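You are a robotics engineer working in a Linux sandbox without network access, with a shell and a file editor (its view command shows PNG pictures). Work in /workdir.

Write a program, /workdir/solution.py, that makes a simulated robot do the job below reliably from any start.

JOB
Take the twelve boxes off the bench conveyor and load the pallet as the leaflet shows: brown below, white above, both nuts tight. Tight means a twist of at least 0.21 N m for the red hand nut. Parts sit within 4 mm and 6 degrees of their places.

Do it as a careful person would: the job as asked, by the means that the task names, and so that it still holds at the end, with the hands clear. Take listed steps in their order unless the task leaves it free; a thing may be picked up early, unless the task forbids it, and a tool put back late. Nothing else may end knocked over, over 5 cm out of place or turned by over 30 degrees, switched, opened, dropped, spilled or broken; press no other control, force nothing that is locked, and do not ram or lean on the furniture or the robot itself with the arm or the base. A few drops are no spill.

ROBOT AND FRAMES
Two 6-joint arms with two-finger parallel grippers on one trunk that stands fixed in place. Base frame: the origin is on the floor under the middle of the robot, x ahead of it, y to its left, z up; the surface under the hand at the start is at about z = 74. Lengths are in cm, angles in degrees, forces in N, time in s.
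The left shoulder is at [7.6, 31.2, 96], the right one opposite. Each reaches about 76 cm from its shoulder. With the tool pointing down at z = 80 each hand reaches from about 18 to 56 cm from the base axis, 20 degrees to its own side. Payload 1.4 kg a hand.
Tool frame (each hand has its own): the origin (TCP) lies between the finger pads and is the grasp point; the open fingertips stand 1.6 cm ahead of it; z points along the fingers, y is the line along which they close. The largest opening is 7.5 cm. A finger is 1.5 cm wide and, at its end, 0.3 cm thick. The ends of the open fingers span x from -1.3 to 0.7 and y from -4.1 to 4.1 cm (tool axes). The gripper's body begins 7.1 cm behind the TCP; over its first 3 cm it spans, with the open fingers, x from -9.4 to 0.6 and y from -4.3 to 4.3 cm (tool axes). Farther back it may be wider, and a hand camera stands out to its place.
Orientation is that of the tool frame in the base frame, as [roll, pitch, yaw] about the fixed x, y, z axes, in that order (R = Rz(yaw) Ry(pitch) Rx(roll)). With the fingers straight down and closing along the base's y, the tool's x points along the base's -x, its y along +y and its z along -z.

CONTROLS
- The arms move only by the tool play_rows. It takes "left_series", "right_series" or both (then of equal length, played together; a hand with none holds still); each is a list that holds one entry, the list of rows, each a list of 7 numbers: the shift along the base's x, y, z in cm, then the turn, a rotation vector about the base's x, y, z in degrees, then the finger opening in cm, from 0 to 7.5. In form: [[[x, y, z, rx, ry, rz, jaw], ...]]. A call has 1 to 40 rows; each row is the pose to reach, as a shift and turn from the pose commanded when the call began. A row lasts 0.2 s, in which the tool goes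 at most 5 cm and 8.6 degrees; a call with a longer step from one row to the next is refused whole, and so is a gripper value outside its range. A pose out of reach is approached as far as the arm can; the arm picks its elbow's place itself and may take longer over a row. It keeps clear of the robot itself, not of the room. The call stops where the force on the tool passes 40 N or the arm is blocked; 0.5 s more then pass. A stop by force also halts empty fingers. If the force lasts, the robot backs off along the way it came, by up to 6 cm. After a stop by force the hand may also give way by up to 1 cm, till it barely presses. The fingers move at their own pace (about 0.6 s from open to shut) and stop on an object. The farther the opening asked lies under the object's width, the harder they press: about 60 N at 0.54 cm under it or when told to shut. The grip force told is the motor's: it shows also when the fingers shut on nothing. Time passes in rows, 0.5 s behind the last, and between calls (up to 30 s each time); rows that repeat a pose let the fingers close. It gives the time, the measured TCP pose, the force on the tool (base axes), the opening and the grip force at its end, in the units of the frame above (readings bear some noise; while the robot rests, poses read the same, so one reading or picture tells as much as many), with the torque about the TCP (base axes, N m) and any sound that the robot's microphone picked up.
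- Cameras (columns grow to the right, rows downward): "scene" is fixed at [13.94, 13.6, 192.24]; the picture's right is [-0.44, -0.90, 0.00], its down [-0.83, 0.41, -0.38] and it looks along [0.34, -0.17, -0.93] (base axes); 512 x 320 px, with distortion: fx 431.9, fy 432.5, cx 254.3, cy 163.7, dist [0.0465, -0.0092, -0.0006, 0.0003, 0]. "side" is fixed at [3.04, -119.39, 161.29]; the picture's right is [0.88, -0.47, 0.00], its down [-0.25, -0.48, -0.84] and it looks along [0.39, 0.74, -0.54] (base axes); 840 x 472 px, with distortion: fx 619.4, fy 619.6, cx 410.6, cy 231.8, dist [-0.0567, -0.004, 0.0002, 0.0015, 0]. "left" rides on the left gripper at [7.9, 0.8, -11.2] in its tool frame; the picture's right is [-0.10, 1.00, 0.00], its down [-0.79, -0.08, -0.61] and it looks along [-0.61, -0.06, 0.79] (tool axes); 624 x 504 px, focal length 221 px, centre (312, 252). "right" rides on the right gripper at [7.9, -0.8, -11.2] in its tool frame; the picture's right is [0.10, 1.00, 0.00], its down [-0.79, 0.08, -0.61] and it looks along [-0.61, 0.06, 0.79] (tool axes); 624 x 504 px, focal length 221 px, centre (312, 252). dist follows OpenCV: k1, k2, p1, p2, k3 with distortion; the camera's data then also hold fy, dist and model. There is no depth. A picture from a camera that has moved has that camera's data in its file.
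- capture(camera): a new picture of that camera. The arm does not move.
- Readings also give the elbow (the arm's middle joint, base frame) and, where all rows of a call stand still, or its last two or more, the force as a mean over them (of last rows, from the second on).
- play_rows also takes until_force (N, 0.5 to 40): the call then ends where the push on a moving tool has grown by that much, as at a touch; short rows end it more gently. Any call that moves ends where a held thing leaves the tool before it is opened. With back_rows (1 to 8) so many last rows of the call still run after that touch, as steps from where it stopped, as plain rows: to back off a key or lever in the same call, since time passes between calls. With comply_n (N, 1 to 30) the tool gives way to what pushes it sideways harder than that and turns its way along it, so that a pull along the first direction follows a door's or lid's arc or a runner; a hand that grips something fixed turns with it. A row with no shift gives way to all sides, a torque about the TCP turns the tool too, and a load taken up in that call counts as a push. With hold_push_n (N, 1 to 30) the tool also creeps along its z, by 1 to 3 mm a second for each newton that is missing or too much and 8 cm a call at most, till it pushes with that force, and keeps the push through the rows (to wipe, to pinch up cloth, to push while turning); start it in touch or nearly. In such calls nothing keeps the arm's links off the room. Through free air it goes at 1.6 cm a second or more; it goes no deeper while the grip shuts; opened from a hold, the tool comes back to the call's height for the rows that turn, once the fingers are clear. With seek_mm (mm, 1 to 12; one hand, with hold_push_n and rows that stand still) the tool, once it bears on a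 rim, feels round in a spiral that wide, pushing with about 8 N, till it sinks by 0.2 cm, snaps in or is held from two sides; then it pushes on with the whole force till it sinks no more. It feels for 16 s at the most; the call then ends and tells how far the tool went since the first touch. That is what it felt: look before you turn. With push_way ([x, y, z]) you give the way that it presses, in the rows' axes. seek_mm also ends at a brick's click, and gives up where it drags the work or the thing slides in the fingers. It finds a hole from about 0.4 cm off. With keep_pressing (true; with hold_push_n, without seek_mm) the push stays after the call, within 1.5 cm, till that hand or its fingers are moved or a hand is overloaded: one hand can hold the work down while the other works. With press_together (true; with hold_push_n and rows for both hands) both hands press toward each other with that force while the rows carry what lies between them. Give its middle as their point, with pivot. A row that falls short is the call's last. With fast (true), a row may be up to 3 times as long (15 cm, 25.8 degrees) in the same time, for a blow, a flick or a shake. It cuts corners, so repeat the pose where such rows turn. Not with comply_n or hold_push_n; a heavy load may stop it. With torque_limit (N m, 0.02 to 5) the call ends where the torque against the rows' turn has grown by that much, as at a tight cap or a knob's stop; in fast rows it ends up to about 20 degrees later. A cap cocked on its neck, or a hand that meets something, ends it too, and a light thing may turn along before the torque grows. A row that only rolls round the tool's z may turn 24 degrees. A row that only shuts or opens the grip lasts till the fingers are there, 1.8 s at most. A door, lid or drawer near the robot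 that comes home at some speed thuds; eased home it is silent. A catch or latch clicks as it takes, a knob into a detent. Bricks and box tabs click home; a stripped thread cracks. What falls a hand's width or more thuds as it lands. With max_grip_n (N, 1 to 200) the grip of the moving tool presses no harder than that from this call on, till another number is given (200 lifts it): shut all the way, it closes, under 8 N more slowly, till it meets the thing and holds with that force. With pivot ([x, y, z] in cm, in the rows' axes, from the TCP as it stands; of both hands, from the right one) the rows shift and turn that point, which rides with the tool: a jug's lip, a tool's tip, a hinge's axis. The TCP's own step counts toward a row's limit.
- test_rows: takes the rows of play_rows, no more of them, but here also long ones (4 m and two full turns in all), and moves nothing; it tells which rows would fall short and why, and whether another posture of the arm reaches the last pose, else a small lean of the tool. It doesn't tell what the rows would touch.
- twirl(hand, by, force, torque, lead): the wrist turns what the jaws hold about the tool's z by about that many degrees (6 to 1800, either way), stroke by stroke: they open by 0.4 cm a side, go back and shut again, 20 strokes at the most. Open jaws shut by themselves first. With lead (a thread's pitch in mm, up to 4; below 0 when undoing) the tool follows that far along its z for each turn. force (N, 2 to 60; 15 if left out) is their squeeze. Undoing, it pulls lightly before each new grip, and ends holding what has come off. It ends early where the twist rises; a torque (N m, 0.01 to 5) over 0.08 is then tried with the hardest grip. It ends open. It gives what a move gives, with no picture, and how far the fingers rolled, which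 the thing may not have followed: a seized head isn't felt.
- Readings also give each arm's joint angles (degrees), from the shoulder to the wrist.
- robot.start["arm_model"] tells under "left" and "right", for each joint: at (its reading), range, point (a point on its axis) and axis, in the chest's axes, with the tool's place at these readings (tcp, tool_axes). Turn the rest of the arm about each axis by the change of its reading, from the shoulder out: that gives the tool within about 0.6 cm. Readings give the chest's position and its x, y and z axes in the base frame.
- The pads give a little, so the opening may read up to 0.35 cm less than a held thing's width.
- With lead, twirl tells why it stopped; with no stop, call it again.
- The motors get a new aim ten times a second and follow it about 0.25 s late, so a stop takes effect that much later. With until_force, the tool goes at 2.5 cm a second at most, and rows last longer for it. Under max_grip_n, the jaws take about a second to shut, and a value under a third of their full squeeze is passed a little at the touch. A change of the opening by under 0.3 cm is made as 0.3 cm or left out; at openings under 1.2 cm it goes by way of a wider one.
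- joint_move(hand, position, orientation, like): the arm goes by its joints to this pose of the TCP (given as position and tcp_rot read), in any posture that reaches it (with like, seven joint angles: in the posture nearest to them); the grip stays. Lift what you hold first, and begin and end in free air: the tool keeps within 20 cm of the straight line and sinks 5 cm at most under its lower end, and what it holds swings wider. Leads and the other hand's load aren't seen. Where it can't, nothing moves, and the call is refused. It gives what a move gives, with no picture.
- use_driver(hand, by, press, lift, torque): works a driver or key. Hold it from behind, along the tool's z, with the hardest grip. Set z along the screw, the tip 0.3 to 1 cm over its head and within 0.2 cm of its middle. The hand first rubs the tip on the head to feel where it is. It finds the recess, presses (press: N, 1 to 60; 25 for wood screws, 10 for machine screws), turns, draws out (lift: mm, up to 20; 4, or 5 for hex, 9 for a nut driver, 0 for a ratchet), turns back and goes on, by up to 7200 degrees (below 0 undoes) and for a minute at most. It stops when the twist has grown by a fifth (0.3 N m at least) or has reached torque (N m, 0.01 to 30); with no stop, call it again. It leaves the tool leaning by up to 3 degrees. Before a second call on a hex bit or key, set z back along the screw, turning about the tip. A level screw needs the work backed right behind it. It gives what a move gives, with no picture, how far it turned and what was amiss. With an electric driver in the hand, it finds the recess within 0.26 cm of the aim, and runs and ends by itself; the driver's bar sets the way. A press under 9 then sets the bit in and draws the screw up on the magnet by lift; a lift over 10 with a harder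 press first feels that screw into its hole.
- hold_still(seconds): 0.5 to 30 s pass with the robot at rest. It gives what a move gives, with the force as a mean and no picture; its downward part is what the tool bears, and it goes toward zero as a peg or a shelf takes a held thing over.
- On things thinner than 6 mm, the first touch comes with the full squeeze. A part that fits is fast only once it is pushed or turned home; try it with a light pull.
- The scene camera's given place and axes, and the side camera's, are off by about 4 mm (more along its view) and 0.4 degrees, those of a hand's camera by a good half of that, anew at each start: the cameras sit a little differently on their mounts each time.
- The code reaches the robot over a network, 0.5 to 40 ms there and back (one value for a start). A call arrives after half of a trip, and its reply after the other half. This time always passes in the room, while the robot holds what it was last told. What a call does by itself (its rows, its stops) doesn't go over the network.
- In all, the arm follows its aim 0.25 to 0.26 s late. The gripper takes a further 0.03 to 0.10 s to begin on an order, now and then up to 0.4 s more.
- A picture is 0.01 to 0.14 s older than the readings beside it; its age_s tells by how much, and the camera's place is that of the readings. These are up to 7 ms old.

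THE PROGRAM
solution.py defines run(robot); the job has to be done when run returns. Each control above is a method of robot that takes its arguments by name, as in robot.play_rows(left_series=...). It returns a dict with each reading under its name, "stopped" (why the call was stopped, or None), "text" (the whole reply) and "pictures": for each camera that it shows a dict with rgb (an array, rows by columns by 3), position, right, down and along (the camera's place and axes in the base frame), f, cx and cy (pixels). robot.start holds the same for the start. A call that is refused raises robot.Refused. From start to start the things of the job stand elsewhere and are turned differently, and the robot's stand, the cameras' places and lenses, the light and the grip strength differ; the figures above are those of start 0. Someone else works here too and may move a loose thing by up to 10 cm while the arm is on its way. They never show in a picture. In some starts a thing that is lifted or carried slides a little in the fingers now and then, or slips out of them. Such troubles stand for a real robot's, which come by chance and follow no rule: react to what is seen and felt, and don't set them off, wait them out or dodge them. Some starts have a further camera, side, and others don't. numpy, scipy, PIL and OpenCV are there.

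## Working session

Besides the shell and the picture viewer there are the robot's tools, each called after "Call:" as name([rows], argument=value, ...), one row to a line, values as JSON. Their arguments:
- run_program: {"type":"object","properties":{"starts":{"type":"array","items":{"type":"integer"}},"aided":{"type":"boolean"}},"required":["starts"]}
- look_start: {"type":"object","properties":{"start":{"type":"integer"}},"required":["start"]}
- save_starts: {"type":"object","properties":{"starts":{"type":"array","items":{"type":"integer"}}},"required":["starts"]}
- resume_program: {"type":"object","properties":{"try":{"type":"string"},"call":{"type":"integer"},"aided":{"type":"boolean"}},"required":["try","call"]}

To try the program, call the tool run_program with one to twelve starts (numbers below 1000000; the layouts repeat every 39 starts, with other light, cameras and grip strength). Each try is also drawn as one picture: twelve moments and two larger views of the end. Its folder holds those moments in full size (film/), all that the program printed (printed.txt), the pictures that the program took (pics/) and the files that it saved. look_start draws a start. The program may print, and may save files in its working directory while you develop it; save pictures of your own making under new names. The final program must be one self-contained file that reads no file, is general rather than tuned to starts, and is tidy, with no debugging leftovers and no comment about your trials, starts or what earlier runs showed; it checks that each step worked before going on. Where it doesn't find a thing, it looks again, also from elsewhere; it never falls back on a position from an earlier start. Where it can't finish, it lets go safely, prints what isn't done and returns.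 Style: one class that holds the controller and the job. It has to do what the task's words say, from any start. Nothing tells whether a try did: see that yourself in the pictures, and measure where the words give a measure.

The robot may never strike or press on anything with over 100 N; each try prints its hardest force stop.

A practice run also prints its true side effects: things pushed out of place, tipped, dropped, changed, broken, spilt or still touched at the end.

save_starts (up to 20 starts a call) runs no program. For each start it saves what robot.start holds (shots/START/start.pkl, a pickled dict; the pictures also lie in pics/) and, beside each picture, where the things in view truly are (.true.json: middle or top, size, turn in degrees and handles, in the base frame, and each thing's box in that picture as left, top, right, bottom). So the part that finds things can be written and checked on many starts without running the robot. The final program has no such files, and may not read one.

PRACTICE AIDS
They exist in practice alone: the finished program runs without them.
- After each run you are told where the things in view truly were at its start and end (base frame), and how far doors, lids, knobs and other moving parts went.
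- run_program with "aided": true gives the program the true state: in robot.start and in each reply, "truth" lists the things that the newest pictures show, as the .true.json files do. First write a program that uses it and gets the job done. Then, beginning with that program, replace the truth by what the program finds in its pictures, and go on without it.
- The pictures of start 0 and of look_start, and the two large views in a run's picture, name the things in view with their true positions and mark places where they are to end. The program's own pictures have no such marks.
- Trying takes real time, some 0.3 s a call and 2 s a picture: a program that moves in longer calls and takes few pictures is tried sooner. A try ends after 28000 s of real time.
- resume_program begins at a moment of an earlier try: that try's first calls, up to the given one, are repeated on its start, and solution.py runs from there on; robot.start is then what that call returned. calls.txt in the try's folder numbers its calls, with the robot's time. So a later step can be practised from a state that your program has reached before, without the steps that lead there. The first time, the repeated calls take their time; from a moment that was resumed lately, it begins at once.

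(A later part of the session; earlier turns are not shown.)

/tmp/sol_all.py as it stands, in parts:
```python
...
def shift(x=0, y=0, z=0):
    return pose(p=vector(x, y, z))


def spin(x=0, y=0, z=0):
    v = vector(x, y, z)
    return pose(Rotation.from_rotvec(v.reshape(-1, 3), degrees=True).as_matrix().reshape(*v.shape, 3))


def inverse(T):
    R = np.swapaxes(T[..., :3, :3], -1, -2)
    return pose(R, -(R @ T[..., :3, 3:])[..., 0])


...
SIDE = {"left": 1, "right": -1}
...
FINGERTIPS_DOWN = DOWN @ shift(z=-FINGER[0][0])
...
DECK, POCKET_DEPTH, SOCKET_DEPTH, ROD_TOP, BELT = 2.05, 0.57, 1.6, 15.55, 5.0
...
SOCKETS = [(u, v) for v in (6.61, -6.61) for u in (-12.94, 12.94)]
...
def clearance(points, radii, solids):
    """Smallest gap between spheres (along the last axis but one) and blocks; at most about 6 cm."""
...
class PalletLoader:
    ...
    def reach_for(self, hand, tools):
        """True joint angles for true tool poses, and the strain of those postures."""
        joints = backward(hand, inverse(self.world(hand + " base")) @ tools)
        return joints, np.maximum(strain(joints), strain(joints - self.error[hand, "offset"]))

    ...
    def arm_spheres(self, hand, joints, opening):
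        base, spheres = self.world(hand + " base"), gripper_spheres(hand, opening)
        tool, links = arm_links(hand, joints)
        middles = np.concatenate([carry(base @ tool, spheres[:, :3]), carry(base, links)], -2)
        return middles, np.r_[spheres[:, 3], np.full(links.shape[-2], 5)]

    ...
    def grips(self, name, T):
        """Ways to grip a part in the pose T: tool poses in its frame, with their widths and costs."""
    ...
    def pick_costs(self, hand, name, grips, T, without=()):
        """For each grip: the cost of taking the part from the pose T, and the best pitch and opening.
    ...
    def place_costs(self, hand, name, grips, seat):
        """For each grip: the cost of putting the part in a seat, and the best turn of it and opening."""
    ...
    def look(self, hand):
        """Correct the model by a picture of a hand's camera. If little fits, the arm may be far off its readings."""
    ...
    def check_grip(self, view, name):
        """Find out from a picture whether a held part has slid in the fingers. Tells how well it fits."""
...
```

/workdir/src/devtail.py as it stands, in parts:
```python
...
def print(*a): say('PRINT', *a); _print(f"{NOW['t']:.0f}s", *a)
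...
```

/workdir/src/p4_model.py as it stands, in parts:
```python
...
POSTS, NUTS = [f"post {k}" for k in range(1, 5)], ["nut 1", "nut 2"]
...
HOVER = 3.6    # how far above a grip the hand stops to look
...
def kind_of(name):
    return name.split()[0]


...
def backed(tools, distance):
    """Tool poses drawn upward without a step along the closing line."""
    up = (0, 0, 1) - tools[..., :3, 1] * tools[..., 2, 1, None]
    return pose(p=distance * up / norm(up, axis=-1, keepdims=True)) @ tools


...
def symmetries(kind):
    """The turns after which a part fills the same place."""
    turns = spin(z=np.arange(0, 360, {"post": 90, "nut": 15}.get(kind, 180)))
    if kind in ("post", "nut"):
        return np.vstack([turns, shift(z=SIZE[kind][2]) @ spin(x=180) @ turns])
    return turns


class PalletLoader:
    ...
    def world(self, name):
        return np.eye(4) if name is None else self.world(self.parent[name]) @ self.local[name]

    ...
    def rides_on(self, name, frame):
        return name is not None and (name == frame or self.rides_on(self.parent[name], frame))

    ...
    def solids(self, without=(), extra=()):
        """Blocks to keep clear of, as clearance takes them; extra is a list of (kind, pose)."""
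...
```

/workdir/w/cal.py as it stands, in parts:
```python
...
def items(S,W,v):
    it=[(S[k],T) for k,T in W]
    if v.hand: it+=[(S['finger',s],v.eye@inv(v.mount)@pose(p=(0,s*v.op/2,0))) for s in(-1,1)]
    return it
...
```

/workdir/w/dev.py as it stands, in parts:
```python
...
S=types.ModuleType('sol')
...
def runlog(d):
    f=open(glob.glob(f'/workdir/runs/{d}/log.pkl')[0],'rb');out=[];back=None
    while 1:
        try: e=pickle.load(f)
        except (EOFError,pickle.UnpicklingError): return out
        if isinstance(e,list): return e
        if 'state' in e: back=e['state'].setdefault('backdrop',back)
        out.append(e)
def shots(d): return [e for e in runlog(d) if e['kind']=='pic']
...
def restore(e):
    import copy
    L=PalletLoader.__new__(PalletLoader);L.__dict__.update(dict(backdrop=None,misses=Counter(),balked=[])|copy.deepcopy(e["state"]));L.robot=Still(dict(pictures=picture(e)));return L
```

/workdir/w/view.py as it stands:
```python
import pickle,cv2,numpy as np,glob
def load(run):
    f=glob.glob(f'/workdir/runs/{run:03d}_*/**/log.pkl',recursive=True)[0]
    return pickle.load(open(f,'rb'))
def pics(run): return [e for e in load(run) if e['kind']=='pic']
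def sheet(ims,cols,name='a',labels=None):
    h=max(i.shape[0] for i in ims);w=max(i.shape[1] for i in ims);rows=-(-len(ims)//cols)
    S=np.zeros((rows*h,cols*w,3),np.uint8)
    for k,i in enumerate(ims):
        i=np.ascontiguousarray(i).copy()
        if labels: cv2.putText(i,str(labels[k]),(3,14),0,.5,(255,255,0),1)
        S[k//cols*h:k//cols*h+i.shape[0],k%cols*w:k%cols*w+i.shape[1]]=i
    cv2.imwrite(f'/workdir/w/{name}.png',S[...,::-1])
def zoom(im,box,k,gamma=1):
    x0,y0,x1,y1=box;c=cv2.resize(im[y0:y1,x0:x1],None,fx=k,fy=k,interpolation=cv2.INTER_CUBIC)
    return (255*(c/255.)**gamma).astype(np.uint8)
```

```bash
cd /workdir/w; ./lg 024_start3 400 | grep -E "HAUL|hauled|MOVE|sits False" | cut -c1-140; echo; ./lg 024_start51 900 | grep -E "HAUL|hauled|MOVE.*(post|lid|plate|nut)" | cut -c1-140;  ./lg 024_start17 900 | grep -E "HAUL|hauled" | cut -c1-140; ./lg 024_start17 30
```

```text
48 #19 HAUL right [-4.5 . . . . -9.] cost 2.42 [12.94 -6.84 4.35] [. .14 -.99] [. .99 .14] 4.8
73 #41 hauled [-3.15 -.43 -.01 -. .01 -12.09]
73 #41 HAUL right [-2.5 . . . . -9.] cost 2.52 [13.17 -6.83 4.34] [-.14 .14 -.98] [. .99 .14] 4.8
99 #64 hauled [-1.68 -.58 -. . -. -11.25]
99 #64 MOVE left b6 [37.62 27.29] -> pallet [-6.17 5.61] cost 19.52 grip [-2.62 . 5.27] [.28 . -.96] pitch .0 open 5.8
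133 #81 MOVE left b6 [37.78 27.16] -> pallet [-6.17 5.61] cost 19.36 grip [2.62 . 5.27] [-.28 . -.96] pitch .0 open 5.8
160 #100 MOVE right b5 [44.14 15.49] -> pallet [6.17 5.61] cost 7.96 grip [.51 . 4.31] [-.64 . -.77] pitch .0 open 4.2
192 #116 MOVE left b4 [49.65 15.99] -> pallet [-6.17 .] cost 5.45 grip [-1.53 . 4.43] [.41 . -.91] pitch .0 open 5.8
221 #133 MOVE left b2 [56.91 27.68] -> None [43.82 15.28] cost 26.34 grip [-.11 . 4.49] [.14 . -.99] pitch .0 open 4.9
249 #146 MOVE right b2 [43.95 15.29] -> pallet [6.17 .] cost 7.6 grip [-.51 . 4.31] [.64 . -.77] pitch .0 open 4.9
279 #162 MOVE left w1 [57.96 15.35] -> None [41.66 40.39] cost 7.42 grip [. . 4.5] [. . -1.] pitch 7.0 open 5.35
310 #178 sits False [.23 .4 .05 .94 .06 .01]
310 #178 MOVE left b1 [63.32 15.66] -> pallet [-6.17 -5.61] cost 11.06 grip [-1.53 . 4.43] [.41 . -.91] pitch 14.0 open 6.7
330 #192 MOVE left w3 [62.14 28.45] -> None [45.21 15.27] cost 7.69 grip [. . 4.5] [. . -1.] pitch 14.0 open 6.7
361 #206 sits False [.05 -.39 -.11 -2. 1.25 -.09]
361 #206 MOVE left b3 [70.29 27.92] -> pallet [6.17 -5.61] cost 42.09 grip [-.42 . 5.18] [.53 . -.85] pitch 26.0 open 7.48
396 #227 MOVE left b3 [63.76 39.71] -> pallet [6.17 -5.61] cost 25.67 grip [-.42 . 5.18] [.53 . -.85] pitch .0 open 5.8
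427 #244 MOVE left b3 [55.57 40.38] -> pallet [6.17 -5.61] cost 25.31 grip [-.42 . 5.18] [.53 . -.85] pitch .0 open 5.8
469 #263 MOVE right plate [44.15 -43.48] -> pallet [. .] cost 5.86 grip [. .33 3.] [. -.41 -.91] pitch .0 open 3.3
494 #282 MOVE left w1 [41.97 40.74] -> plate [-6.17 5.61] cost 6.96 grip [-.66 . 4.15] [.83 . -.56] pitch .0 open 5.8
533 #304 MOVE right w3 [45.4 15.07] -> plate [6.17 5.61] cost 5.48 grip [-1.71 . 4.31] [.64 . -.77] pitch .0 open 5.8
565 #321 MOVE left w5 [43.87 27.47] -> plate [-6.17 .] cost 6.87 grip [-1.62 . 4.38] [.53 . -.85] pitch .0 open 5.8
595 #338 MOVE right w6 [37.67 14.99] -> plate [6.17 .] cost 6.93 grip [-.42 . 5.18] [.53 . -.85] pitch .0 open 5.8
625 #354 MOVE left w4 [50.29 27.65] -> plate [-6.17 -5.61] cost 4.08 grip [-.33 . 4.43] [.41 . -.91] pitch .0 open 5.8
652 #370 MOVE left w2 [69.78 15.92] -> plate [6.17 -5.61] cost 33.3 grip [1.71 . 5.11] [-.64 . -.77] pitch 32.0 open 6.97
682 #387 sits False [-.56 -.3 .2 -.31 8.51 -.11]
682 #387 MOVE right w2 [45.38 -16.05] -> plate [6.17 -5.61] cost 7.79 grip [. . 4.5] [. . -1.] pitch .0 open 4.9
717 #406 MOVE left post 1 [39.32 1.62] -> pallet [-12.94 6.61] cost 6.99 grip [. .66 10.05] [. -.83 -.56] pitch .0 open 3.8

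46 #19 MOVE left nut 1 [38.78 -6.97] -> None [31.05 39.34] cost 14.49 grip [.21 .06 2.07] [-.27 -.07 -.96] pitch .0 open 5.28
72 #32 MOVE right nut 2 [39. -12.66] -> None [30.2 -23.68] cost 11.48 grip [.16 -.16 2.07] [-.19 .19 -.96] pitch .0 open 5.28
97 #47 HAUL right [-6.5 . . . . .] cost 2.39 [12.94 -6.84 4.35] [. .14 -.99] [. .99 .14] 4.8
120 #69 hauled [-5.51 -.86 -. -. .01 -4.65]
314 #179 MOVE right plate [36.73 -43.91] -> pallet [. .] cost 5.65 grip [. -.22 3.27] [. .28 -.96] pitch .0 open 3.3
345 #198 MOVE left w1 [51.12 15.18] -> plate [-6.17 5.61] cost 5.66 grip [.59 . 4.24] [-.74 . -.67] pitch .0 open 5.8
408 #232 MOVE right w3 [39.66 15.32] -> plate [6.17 5.61] cost 4.66 grip [-.51 . 4.31] [.64 . -.77] pitch .0 open 5.8
440 #248 MOVE left w5 [38.34 28.62] -> plate [-6.17 .] cost 6.27 grip [-1.62 . 4.38] [.53 . -.85] pitch .0 open 5.8
470 #265 MOVE right w2 [32.46 15.85] -> plate [6.17 .] cost 10.79 grip [2.82 . 4.38] [-.53 . -.85] pitch 7.0 open 6.25
506 #283 MOVE left w6 [44.35 28.06] -> plate [-6.17 -5.61] cost 3.47 grip [-.22 . 4.47] [.28 . -.96] pitch .0 open 5.8
541 #300 MOVE left w4 [64.97 15.27] -> plate [6.17 -5.61] cost 19.54 grip [.51 . 5.11] [-.64 . -.77] pitch 20.0 open 7.09
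580 #323 MOVE right w4 [43.3 -16.15] -> plate [6.17 -5.61] cost 4.1 grip [.11 . 4.49] [-.14 . -.99] pitch .0 open 4.9
608 #341 MOVE left post 1 [34.22 2.09] -> pallet [-12.94 6.61] cost 5.62 grip [. .59 10.14] [. -.74 -.67] pitch .0 open 3.8
637 #358 MOVE right post 4 [34.25 -13.55] -> pallet [12.94 6.61] cost 16.37 grip [-.33 . 11.13] [.41 . -.91] pitch .0 open 3.8
676 #382 MOVE left post 2 [34.23 -3.12] -> pallet [-12.94 -6.61] cost 3.36 grip [. .42 10.28] [. -.53 -.85] pitch .0 open 3.8
708 #400 MOVE right post 3 [34.23 -8.34] -> pallet [12.94 -6.61] cost 2.39 grip [. .22 10.37] [. -.28 -.96] pitch .0 open 3.8
746 #419 MOVE right lid [56.85 -42.36] -> pallet [. .] cost 6.16 grip [.33 . 2.43] [-.41 . -.91] pitch .0 open 3.5
779 #438 MOVE right nut 2 [30.17 -23.67] -> pallet [. 5.61] cost 7.54 grip [-.37 -.21 2.09] [.46 .26 -.85] pitch .0 open 5.28
799 #453 MOVE left nut 1 [31.06 39.54] -> pallet [. -5.61] cost 8.05 grip [. .42 2.09] [. -.53 -.85] pitch .0 open 5.28
1283 #757 HAUL left [6.4 1.21 . -. -. .] cost inf [.4 9.7 2.6] [-.25 -.43 -.87] [-.43 -.75 .5] .0
1292 #761 HAUL left [6.39 1.2 . -. -. .] cost inf [.4 9.7 2.6] [-.25 -.43 -.87] [-.43 -.75 .5] .0
1294 #763 HAUL left [6.39 1.19 . -. -. .] cost inf [.4 9.7 2.6] [-.25 -.43 -.87] [-.43 -.75 .5] .0
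1296 #765 HAUL left [6.39 1.19 . -. -. .] cost inf [.4 9.7 2.6] [-.25 -.43 -.87] [-.43 -.75 .5] .0
1298 #767 HAUL left [6.4 1.18 . -. -. .] cost inf [.4 9.7 2.6] [-.25 -.43 -.87] [-.43 -.75 .5] .0
1300 #769 HAUL left [6.4 1.18 . -. -. .] cost inf [.4 9.7 2.6] [-.25 -.43 -.87] [-.43 -.75 .5] .0
1302 #771 HAUL left [6.4 1.18 . -. -. .] cost inf [.4 9.7 2.6] [-.25 -.43 -.87] [-.43 -.75 .5] .0
1304 #773 HAUL left [6.4 1.18 . -. -. .] cost inf [.4 9.7 2.6] [-.25 -.43 -.87] [-.43 -.75 .5] .0
78 #32 HAUL right [-5. . . . . .] cost 1.97 [-12.94 6.72 4.37] [. -.07 -1.] [. 1. -.07] 4.8
110 #56 hauled [-4.61 -.25 -. . . -1.32]
1612 #935 HAUL right [5.57 .78 -. -. -. .] cost 10.3 [-2.4 9.8 4.41] [. -.87 -.5] [.34 -.47 .81] 1.3
1638 #951 HAUL right [5.46 .42 -. -. -. .] cost 11.67 [-2.74 9.68 4.53] [.21 -.79 -.57] [.19 .61 -.77] 1.3
1607 #930 turn 1 [-.03 .27 .21 .19 -.66 2.05] [-.01 .13 .38] .34 2.69
1607 #931 turn 2 [-.02 .22 .23 .07 -.77 3.1] [. .23 .66] .55 2.69
1610 #934 look {'pallet': [0, .57]} bad []
1610 #934 height 2227.49 [.11 -.01 .11]
1612 #935 PRINT nut 2 holds a twist of .55 N m
1612 #935 DONE tighten the second nut
1612 #935 HAUL right [5.57 .78 -. -. -. .] cost 10.3 [-2.4 9.8 4.41] [. -.87 -.5] [.34 -.47 .81] 1.3
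1619 #937 look {'pallet': [532, .45]} bad ['w5', 'w2']
1621 #938 at grip [-.3 -.26 -.25 -.17 .23 -.21]
1622 #940 haul .1 [.02 -.01 -.03 -.05 .07 .04] trim [-.17 .3 -.18 -.57 .14 -.38] .0
1623 #941 haul .2 [-.29 -.08 -.14 -.33 .36 .24] trim [-.21 .34 -.44 -.59 .13 -.33] .0
1624 #942 haul .3 [-.79 -.07 -.4 -.45 1.04 .82] trim [-.39 .43 -1.49 -.62 -.2 -.28] .0
1625 #943 haul .4 [-1.22 -.12 -.7 -1.18 1.83 .82] trim [-1.02 .65 -2.79 -1.66 -.22 -.29] .0
1626 #944 ROBOT ['stopped in row 1 (right hand): the force on the tool passed its limit at 40 N (the readings are from after the stop); the commanded pose is now the measured one']
1626 #944 PRINT Trouble: the right arm was stopped: stopped in row 1 (right hand): the force on the tool passed its limit at 40 N (the readings are from after the stop); the commanded pose i
1638 #951 HAUL right [5.46 .42 -. -. -. .] cost 11.67 [-2.74 9.68 4.53] [.21 -.79 -.57] [.19 .61 -.77] 1.3
1646 #953 REALIGN 0 .4 True
1646 #953 REALIGN .3 .39 False
1646 #953 REALIGN .6 .4 False
1646 #953 look {'pallet': [411, .33]} bad ['pallet', 'lid', 'w5', 'w2', 'w4', 'post 4']
1649 #954 at grip [-.17 -.21 -.13 -.41 .05 -.29]
1650 #955 haul .1 [-.02 .02 -.08 .02 .14 -.07] trim [.02 -.15 -.05 -.18 .17 -.07] .0
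1651 #956 haul .2 [-.06 .06 .01 .07 .05 -.] trim [-.03 -.12 -.05 -.24 .19 -.14] .0
1651 #957 haul .3 [-.57 .03 -.13 -.55 .65 .24] trim [-.5 .16 -.39 -.99 .34 -.29] .0
1652 #958 haul .4 [-1.02 -.04 -.29 -.97 1.04 .64] trim [-1.42 .63 -1.56 -1.7 .49 -.37] .0
1653 #959 haul .5 [-1.47 -.03 -.79 -1.67 1.92 .76] trim [-2.77 .72 -2.77 -3.14 .85 -.66] .0
1654 #960 ROBOT ['stopped in row 2 (right hand): the force on the tool passed its limit at 40 N (the readings are from after the stop); the commanded pose is now the measured one']
1654 #960 PRINT Trouble: the right arm was stopped: stopped in row 2 (right hand): the force on the tool passed its limit at 40 N (the readings are from after the stop); the commanded pose i
1670 #971 DONE put the pallet back
1672 #972 DONE clear the hands
```

View /workdir/runs/024_start51/film.png

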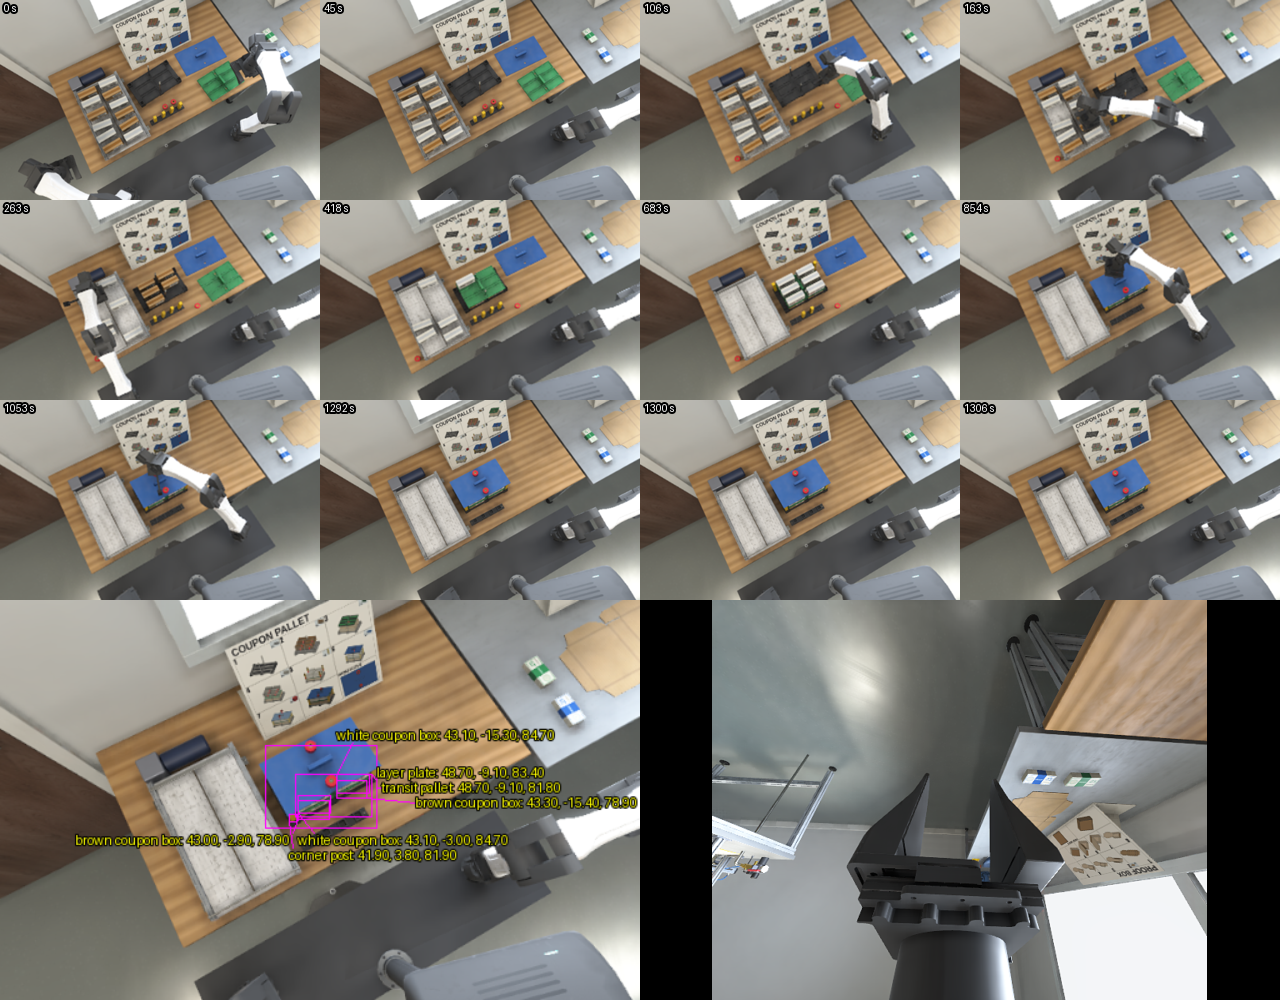

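```bash
cd /workdir/w; cat > slim.py <<'E'
# rewrite old one-list logs as streams without repeated backdrops
from dev import *
for d in sys.argv[1:]:
    log=runlog(d);back=None
    with open(f'/workdir/runs/{d}/log.pkl','wb') as f:
        for e in log:
            if 'state' in e:
                b=e['state'].get('backdrop')
                if b is None or back is not None: e['state'].pop('backdrop',0)
                else: back=b
            pickle.dump(e,f)
E
python slim.py 024_start3 024_start51 024_start17 024_start7 024_start13 024_start19 024_start24 024_start1; ls -la ../runs/024_start17/log.pkl
cat > t42.py <<'E'
from dev import *
for d in ['024_start7','024_start13','024_start19','024_start17']:
    txt=[l for l in open(f'/workdir/runs/{d}/log.txt')];k=[i for i,l in enumerate(txt) if 'DONE tighten the second' in l][0]
    log={e['n']:e for e in runlog(d) if e['kind']=='move'};print(d)
    for l in txt[k:]:
        if 'HAUL' in l: hand=l.split()[3];print(' '.join(l.split()))
        if ' haul ' in l:
            n=int(l.split()[1][1:]);print('  ',' '.join(l.split()[3:]).split(']')[0],log[n]['reply'][hand+'_wrist_force'])
        if 'hauled' in l: print(' '.join(l.split()))
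E
python t42.py | cut -c1-150
```

```text
-rw-r--r-- 1 agent agent 124120245 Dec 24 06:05 ../runs/024_start17/log.pkl
024_start7
1302 #774 HAUL right [ 7.46 0.97 -0. 0. -0. -0. ] cost 11.78 [-2.4 9.8 4.41] [ 0. -0.87 -0.5 ] [ 0. 0.5 -0.87] 1.3
   0.1 [-0. -0.11 0.1 0.02 -0.25 -0.08 [-1.7, -0.7, -0.8]
   0.2 [-0.45 -0.22 0.02 -0.94 0.36 0.18 [-5.3, -0.3, 3.4]
   0.3 [-1.11 -0.29 -0.04 -1.8 0.76 -0.15 [-15.3, -0.3, 8.0]
   0.4 [-0.73 -0.44 -0.14 -2.23 0.74 -1.17 [-20.7, -0.5, 10.8]
   0.5 [-0.83 -0.67 -0.13 -2.13 0.84 -1.39 [-18.6, 0.1, 9.0]
   0.6 [-0.23 -0.88 -0.15 -0.26 0.8 -0.61 [-16.1, -2.2, 5.7]
   0.7 [-0.84 -0.88 -0.22 -3.17 0.8 -1.82 [-26.6, -0.9, 15.1]
   0.8 [ 0.91 -0.31 -0.25 0.93 -0.52 -0.52 [-13.8, -5.6, 6.6]
   0.9 [ 0.16 -0.11 -0.17 0.41 0.15 -0.13 [-10.5, -4.7, 0.7]
   1.0 [-0.45 -0.4 -0.23 -0.16 0.42 -0.04 [-20.3, -4.5, 6.2]
   1.0 [-0.45 -0.3 -0.24 -1.37 1.17 -0.76 [-20.4, -6.7, 9.2]
   1.0 [-0.42 -0.29 -0.23 -1.39 1.07 -0.56 [-21.5, -4.6, 8.4]
1330 #795 hauled [ 5.67 0.44 0. -0. 0. 1.33]
024_start13
1309 #782 HAUL right [ 7.95 0.9 0. 0. -0. -0. ] cost 12.03 [-2.4 9.8 4.41] [ 0. -0.87 -0.5 ] [ 0. 0.5 -0.87] 1.3
   0.1 [ 0.02 -0.05 0.01 -0.16 0.15 -0.08 [-1.0, -0.9, 1.2]
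   0.2 [-0.51 -0.15 -0.08 -0.75 0.41 0.07 [-5.5, -0.1, 3.8]
   0.3 [-1.17 -0.27 -0.17 -2.01 0.92 -0.1  [-17.8, -0.3, 9.7]
   0.4 [-0.33 -0.61 -0.17 -1.84 0.45 -1.09 [-17.0, 2.5, 10.7]
   0.5 [-1.04 -0.7 -0.19 -2.13 0.58 -1.11 [-23.8, -0.5, 12.6]
   0.6 [ 0.5 -0.78 -0.12 -0.42 0.76 -1.29 [-12.0, -2.6, 6.0]
   0.7 [-0.27 -0.78 -0.17 -0.98 0.11 -1.69 [-14.8, -2.7, 8.9]
   0.8 [-0.94 -0.9 -0.15 -2.14 0.62 -1.44 [-25.4, -5.3, 10.0]
   0.9 [ 0.58 -0.19 -0.14 0.16 0.05 -0.38 [-12.7, -4.8, 5.8]
   1.0 [-0.18 -0.17 -0.13 -0.04 0.27 0.01 [-16.0, -3.0, 3.2]
   1.0 [-0.17 -0.18 -0.14 -0.12 0.38 -0.2  [-15.7, -3.3, 3.2]
   1.0 [-0.19 -0.12 -0.18 -0.33 0.29 -0.2  [-16.2, -3.7, 6.9]
1336 #803 hauled [ 6.6 0.74 -0. -0. 0. 2.25]
024_start19
1532 #901 HAUL right [ 7.96 0.82 -0. 0. -0. 0. ] cost 11.17 [ 2.04 -9.76 4.41] [ 0.22 0.84 -0.5 ] [-0.45 -0.37 -0.81] 1.3
   0.1 [-0.12 -0.04 0.1 -0.06 0.05 -0.03 [-2.3, -0.4, 0.9]
   0.2 [-0.85 -0.21 -0.34 -1.32 1.49 0.09 [-5.3, 0.7, 3.1]
   0.3 [-1.51 -0.35 -0.56 -2.66 2.99 0.09 [-17.4, 0.4, 7.0]
   0.4 [-0.78 -1.05 -0.59 -2.35 2.09 -1.18 [-13.5, -0.1, 3.9]
   0.5 [-1.47 -1.08 -0.61 -2.63 2.38 -1.57 [-26.0, 1.7, 11.9]
   0.6 [-0.35 -1.35 -0.57 -1.32 1.32 -2.  [-18.4, -2.9, 4.1]
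   0.7 [-1.07 -1.21 -0.54 -2.66 2.19 -1.94 [-22.4, -4.7, 5.0]
   0.8 [-0.04 -0.77 -0.54 -0.48 0.94 -0.96 [-13.7, -3.7, 1.8]
   0.9 [-0.77 -0.78 -0.48 -1.01 1.45 -0.83 [-18.1, -6.1, 1.1]
   1.0 [ 0.82 1.02 -0.34 2.48 -0.11 2.2  [-9.1, -1.1, 0.4]
   1.0 [ 1.73 2.77 1.58 4.33 -4.41 4.1  [-4.7, -0.9, -3.5]
   1.0 [ 1.75 2.43 1.45 4.15 -4.55 3.73 [-8.2, 2.3, 0.4]
1562 #922 hauled [ 8.27 1.65 -0. -0. 0. 1.3 ]
024_start17
1612 #935 HAUL right [ 5.57 0.78 -0. -0. -0. 0. ] cost 10.3 [-2.4 9.8 4.41] [ 0. -0.87 -0.5 ] [ 0.34 -0.47 0.81] 1.3
   0.1 [ 0.02 -0.01 -0.03 -0.05 0.07 0.04 [-0.6, -0.2, 1.0]
   0.2 [-0.29 -0.08 -0.14 -0.33 0.36 0.24 [-2.1, -0.1, 1.4]
   0.3 [-0.79 -0.07 -0.4 -0.45 1.04 0.82 [-7.5, -1.4, 2.2]
   0.4 [-1.22 -0.12 -0.7 -1.18 1.83 0.82 [-19.5, -5.1, 9.0]
1638 #951 HAUL right [ 5.46 0.42 -0. -0. -0. 0. ] cost 11.67 [-2.74 9.68 4.53] [ 0.21 -0.79 -0.57] [ 0.19 0.61 -0.77] 1.3
   0.1 [-0.02 0.02 -0.08 0.02 0.14 -0.07 [-0.7, -0.6, 1.7]
   0.2 [-0.06 0.06 0.01 0.07 0.05 -0.  [-0.5, -0.1, 1.0]
   0.3 [-0.57 0.03 -0.13 -0.55 0.65 0.24 [-5.4, -1.2, 2.9]
   0.4 [-1.02 -0.04 -0.29 -0.97 1.04 0.64 [-9.7, -1.2, 5.6]
   0.5 [-1.47 -0.03 -0.79 -1.67 1.92 0.76 [-19.1, -1.9, 9.5]
```

```bash
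cd /workdir/w; cat > t43.py <<'E'
from dev import *
S.say=print
e=shots('024_start51')[-1];L=restore(e)
spots = [(-9, 0, 1.2)] + [(-8.4, y, 3.6) for y in (-5, -2.4, 2.4, 5)]
P=list(product((-90, 90), spots, range(-30, 31, 15), range(30, 61, 5), (-90, -70, 70, 90)))
holds = np.array([spin(z=side) @ shift(*spot) @ spin(z=yaw) @ spin(y=-lean) @ spin(z=roll) @ FINGERTIPS_DOWN for side, spot, yaw, lean, roll in P])
T=L.world('pallet');print(T[:3,3],L.world('rack')[:3,3],{h:L.error[h,'offset'] for h in SIDE})
for hand in SIDE:
    tools=T@holds;j,eff=L.reach_for(hand,np.stack([tools,backed(tools,HOVER)]));k=np.flatnonzero(np.isfinite(eff.sum(0)))
    gap=clearance(*L.arm_spheres(hand,j[:,k],.6),L.solids());o=np.argsort(-gap.min(0))[:6]
    for i in o:
        who={n:round(float(clearance(*L.arm_spheres(hand,j[:,k[i]],.6),L.solids(L.parts,[(kind_of(n),L.world(n))])).min()),2) for n in L.parts}
        print(hand,P[k[i]],gap[:,i],eff[:,k[i]],j[0,k[i]],sorted(who.items(),key=lambda x:x[1])[:3])
print()
e=shots('024_start3')[-1];L=restore(e);L.balked=[]
seats=L.seats("pallet", SOCKETS, DECK, SOCKET_DEPTH);seat=seats[1];T=L.world('pallet')@seat.local;print(T[:3,3],{h:L.error[h,'offset'] for h in SIDE},L.local['right base'][:3,3])
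for name in POSTS[1:]:
    g=L.grips(name,L.world(name));pc=L.pick_costs('right',name,g,L.world(name))[0];qc=L.place_costs('right',name,g,seat)[0]
    tilt=np.degrees(np.arcsin(g.tools[:,2,0])).round()
    print(name,[(int(t),round(pc[tilt==t].min(),1).item(),round(qc[tilt==t].min(),1).item()) for t in np.unique(tilt)])
tools=T@g.tools;j,eff=L.reach_for('right',np.stack([tools,shift(z=3.1)@tools]))
for i in range(len(tools)):
    if np.isfinite(j[:,i]).all() and abs(j[0,i,5])<125:
        who={n:round(float(clearance(*L.arm_spheres('right',j[:,i],2.2),L.solids(L.parts,[(kind_of(n),L.world(n))])).min()),2) for n in L.parts}
        print(tilt[i],tools[i,:3,2],round(tools[i,2,3],1),eff[:,i],j[1,i].round(),sorted(who.items(),key=lambda x:x[1])[:1])
E
python t43.py | cut -c1-330
```

```text
[48.97 -9.31 74.18] [34.23 -5.73 73.99] {'left': array([ 0.07,  0.28,  0.19, -1.58, -1.23,  2.81]), 'right': array([ 0.19,  0.35, -0.18, -2.82, -1.11,  3.48])}
left (90, (-8.4, 5, 3.6), -15, 60, 70) [0.69 0.67] [0.33 0.37] [-51.15  41.16 132.42 -47.21  30.35 -90.81] [('bench', 0.67), ('rack', 0.67), ('conveyor', 0.67)]
left (90, (-8.4, 5, 3.6), -15, 55, 70) [0.65 0.92] [0.32 0.35] [-50.18  38.34 129.83 -36.82  27.75 -92.7 ] [('brown box 4', 0.65), ('lid', 0.72), ('pallet', 0.87)]
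left (90, (-8.4, 2.4, 3.6), -15, 55, 70) [0.11 0.  ] [0.34 0.36] [-52.77  40.43 124.22 -32.37  29.67 -94.66] [('bench', 0.0), ('rack', 0.0), ('conveyor', 0.0)]
left (90, (-8.4, 5, 3.6), -15, 50, 70) [-0.14  1.23] [0.32 0.34] [-49.17  36.43 126.54 -26.85  25.02 -94.19] [('lid', -0.14), ('post 2', 0.29), ('brown box 4', 0.61)]
left (90, (-8.4, 2.4, 3.6), -15, 50, 70) [-0.14  0.28] [0.35 0.37] [-51.74  38.85 120.86 -22.69  26.79 -96.27] [('lid', -0.14), ('bench', 0.28), ('rack', 0.28)]
left (90, (-9, 0, 1.2), -30, 55, 90) [-0.16  0.49] [0.62 0.71] [ -50.18   48.49  124.49  -45.64   16.04 -102.56] [('rack', -0.16), ('plate', -0.06), ('pallet', 0.36)]
right (90, (-8.4, -2.4, 3.6), 0, 55, -90) [0.87 1.1 ] [1.93 4.63] [ 34.34  34.5  153.65 -57.   -26.88 111.59] [('brown box 6', 0.87), ('pallet', 0.93), ('bench', 1.1)]
right (90, (-8.4, -5, 3.6), 0, 55, 90) [0.87 1.46] [0.28 0.34] [ 44.58  35.61 143.59 -43.89 -34.36 -60.26] [('brown box 6', 0.87), ('pallet', 0.93), ('bench', 1.46)]
right (90, (-8.4, -5, 3.6), 0, 55, -90) [0.87 0.87] [1.44 3.54] [ 29.1   34.7  157.01 -62.13 -22.89 107.85] [('bench', 0.87), ('rack', 0.87), ('conveyor', 0.87)]
right (90, (-8.4, -2.4, 3.6), 0, 60, -70) [0.86 1.06] [0.7  1.78] [ 34.97  36.27 154.19 -64.4  -29.14  89.54] [('brown box 6', 0.86), ('pallet', 0.87), ('bench', 1.06)]
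right (90, (-8.4, -5, 3.6), 0, 60, 70) [0.86 1.02] [0.31 0.3 ] [ 44.35  36.7  145.18 -52.09 -36.54 -43.6 ] [('brown box 6', 0.86), ('pallet', 0.87), ('bench', 1.02)]
right (90, (-8.4, -2.4, 3.6), 0, 50, 90) [0.84 0.88] [0.2  0.22] [ 46.72  33.87 136.19 -28.58 -33.12 -55.51] [('brown box 6', 0.84), ('bench', 0.88), ('rack', 0.88)]

[ 58.   -22.51  76.04] {'left': array([ 0.75, -0.01,  0.19,  0.17, -1.11,  0.72]), 'right': array([ 0.17, -0.4 ,  0.65, -0.46,  0.23,  2.8 ])} [ 1.59 -1.46 -0.27]
post 2 [(-56, 5.4, inf), (-48, 4.1, inf), (-40, 2.9, inf), (-32, 2.0, inf), (-24, 1.3, inf), (-16, 0.9, inf), (-8, 0.7, inf), (0, 0.7, inf), (8, 1.7, inf), (16, 5.1, inf), (24, inf, inf), (32, inf, inf), (40, inf, inf)]
post 3 [(-56, 5.4, inf), (-48, 4.1, inf), (-40, 2.9, inf), (-32, 2.0, inf), (-24, 1.3, inf), (-16, 0.9, inf), (-8, 0.6, inf), (0, 0.6, inf), (8, 1.1, inf), (16, 3.7, inf), (24, 8.5, inf), (32, inf, inf), (40, inf, inf)]
post 4 [(-56, 5.5, inf), (-48, 4.1, inf), (-40, 2.9, inf), (-32, 2.0, inf), (-24, 1.3, inf), (-16, 1.0, inf), (-8, 0.6, inf), (0, 0.5, inf), (8, 1.1, inf), (16, 2.5, inf), (24, 4.6, inf), (32, 7.6, inf), (40, 9.0, inf)]
32.0 [-0.    0.53 -0.85] 86.3 [2.42  inf] [-5. 73. 21. 90. 32. 84.] [('white box 3', 0.53)]
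40.0 [-0.    0.64 -0.77] 86.3 [2.99  inf] [-7. 75. 21. 90. 40. 82.] [('white box 3', 0.5)]
-56.0 [ 0.83 -0.   -0.56] 86.9 [0.1 0.1] [ 12.  24. 111. -10. -10.   7.] [('white box 3', -0.18)]
-56.0 [ 0.83 -0.   -0.56] 86.1 [0.1 0.1] [ 12.  25. 112. -11. -10.   7.] [('white box 3', -0.45)]
-48.0 [ 0.74 -0.   -0.67] 87.0 [0.11 0.11] [ 12.  27. 101.   6.  -9.   8.] [('white box 3', -0.18)]
-48.0 [ 0.74 -0.   -0.67] 86.2 [0.11 0.11] [ 12.  27. 102.   4.  -9.   8.] [('white box 3', -0.45)]
-40.0 [ 0.64 -0.   -0.77] 87.1 [0.13 0.14] [11. 31. 89. 21. -7.  9.] [('white box 3', -0.08)]
-40.0 [ 0.64 -0.   -0.77] 86.3 [0.13 0.14] [11. 32. 90. 19. -7.  9.] [('white box 3', -0.26)]
-32.0 [ 0.53 -0.   -0.85] 87.1 [0.17 0.19] [11. 38. 76. 36. -5.  9.] [('white box 3', -0.03)]
-32.0 [ 0.53 -0.   -0.85] 86.3 [0.17 0.19] [11. 38. 77. 34. -5.  9.] [('white box 3', -0.19)]
-24.0 [ 0.4  -0.   -0.92] 87.2 [0.27 0.34] [10. 46. 59. 52. -4.  9.] [('white box 3', -0.03)]
-24.0 [ 0.4  -0.   -0.92] 86.4 [0.26 0.32] [10. 46. 60. 50. -4.  9.] [('white box 3', -0.19)]
-16.0 [ 0.27 -0.   -0.96] 87.2 [0.82 2.7 ] [ 9. 61. 30. 74. -2.  9.] [('white box 3', -0.03)]
-16.0 [ 0.27 -0.   -0.96] 86.4 [0.71 1.65] [ 9. 60. 34. 71. -2.  9.] [('white box 3', -0.19)]
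```

```bash
cd /workdir/w; cat > t43.py <<'E'
from dev import *
S.say=print
for d in ['024_start51','024_start17','024_start1','024_start24']:
    e=shots(d)[-1];L=restore(e);print(d,[n for n in L.stowed if not L.rides_on(n,'pallet')])
sh={e['n']:e for e in shots('024_start3')}
for n,name,k in [(71,'brown box 6',(-6.17,5.61)),(215,'brown box 3',(6.17,-5.61)),(233,'brown box 3',(6.17,-5.61))]:
    L=restore(sh[n]);hand='left';seat=Record(parent='pallet',local=shift(*k,DECK),entry=POCKET_DEPTH)
    for when in range(2):
        for turn in symmetries('brown'):
            for lean in (0,-8,8):
                tool=L.world('pallet')@seat.local@shift(z=abs(lean)*.031)@spin(x=lean)@turn@inverse(L.local[name]);j,eff=L.reach_for(hand,tool)
                if np.isfinite(j).all() and abs(j[5])<130:
                    who={m:round(float(clearance(*L.arm_spheres(hand,j,4.2),L.solids(L.parts,[(kind_of(m),L.world(m))])).min()),2) for m in L.parts if m!=name}
                    print(n,when,lean,j,eff,sorted(who.items(),key=lambda x:x[1])[:1])
        L.check_grip(L.look(hand),name)
E
python t43.py | cut -c1-330
```

```text
024_start51 ['plate', 'white box 1', 'white box 2', 'white box 3', 'white box 4', 'white box 5', 'white box 6']
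024_start17 []
024_start1 []
024_start24 []
71 0 8 [ -24.04   63.26   50.5    52.36  -11.26 -113.4 ] 3.687281983985831 [('white box 1', 0.25)]
71 1 8 [ -23.38   62.3    53.87   49.03  -13.2  -113.11] 3.1535019814199194 [('white box 1', -0.22)]
215 0 8 [-47.57  61.41  51.22  38.21 -16.2   40.73] 0.43897348581838846 [('post 4', -0.28)]
215 1 0 [-45.71  71.77  30.59  52.91 -20.62  40.76] 2.0435090216928318 [('pallet', -0.0)]
215 1 8 [-48.06  59.74  54.94  35.26 -14.39  41.37] 0.374486044018493 [('post 4', -0.48)]
233 0 0 [-45.19  76.34  22.76  57.28 -22.36  40.36] inf [('pallet', -0.18)]
233 0 8 [-47.43  61.8   52.11  37.09 -16.21  40.92] 0.4221117574556561 [('post 4', -0.39)]
233 1 0 [-45.    76.44  22.78  57.41 -22.71  40.48] inf [('pallet', -0.18)]
233 1 8 [-47.23  61.88  52.11  37.22 -16.58  41.03] 0.4224959810227049 [('post 4', -0.26)]
```

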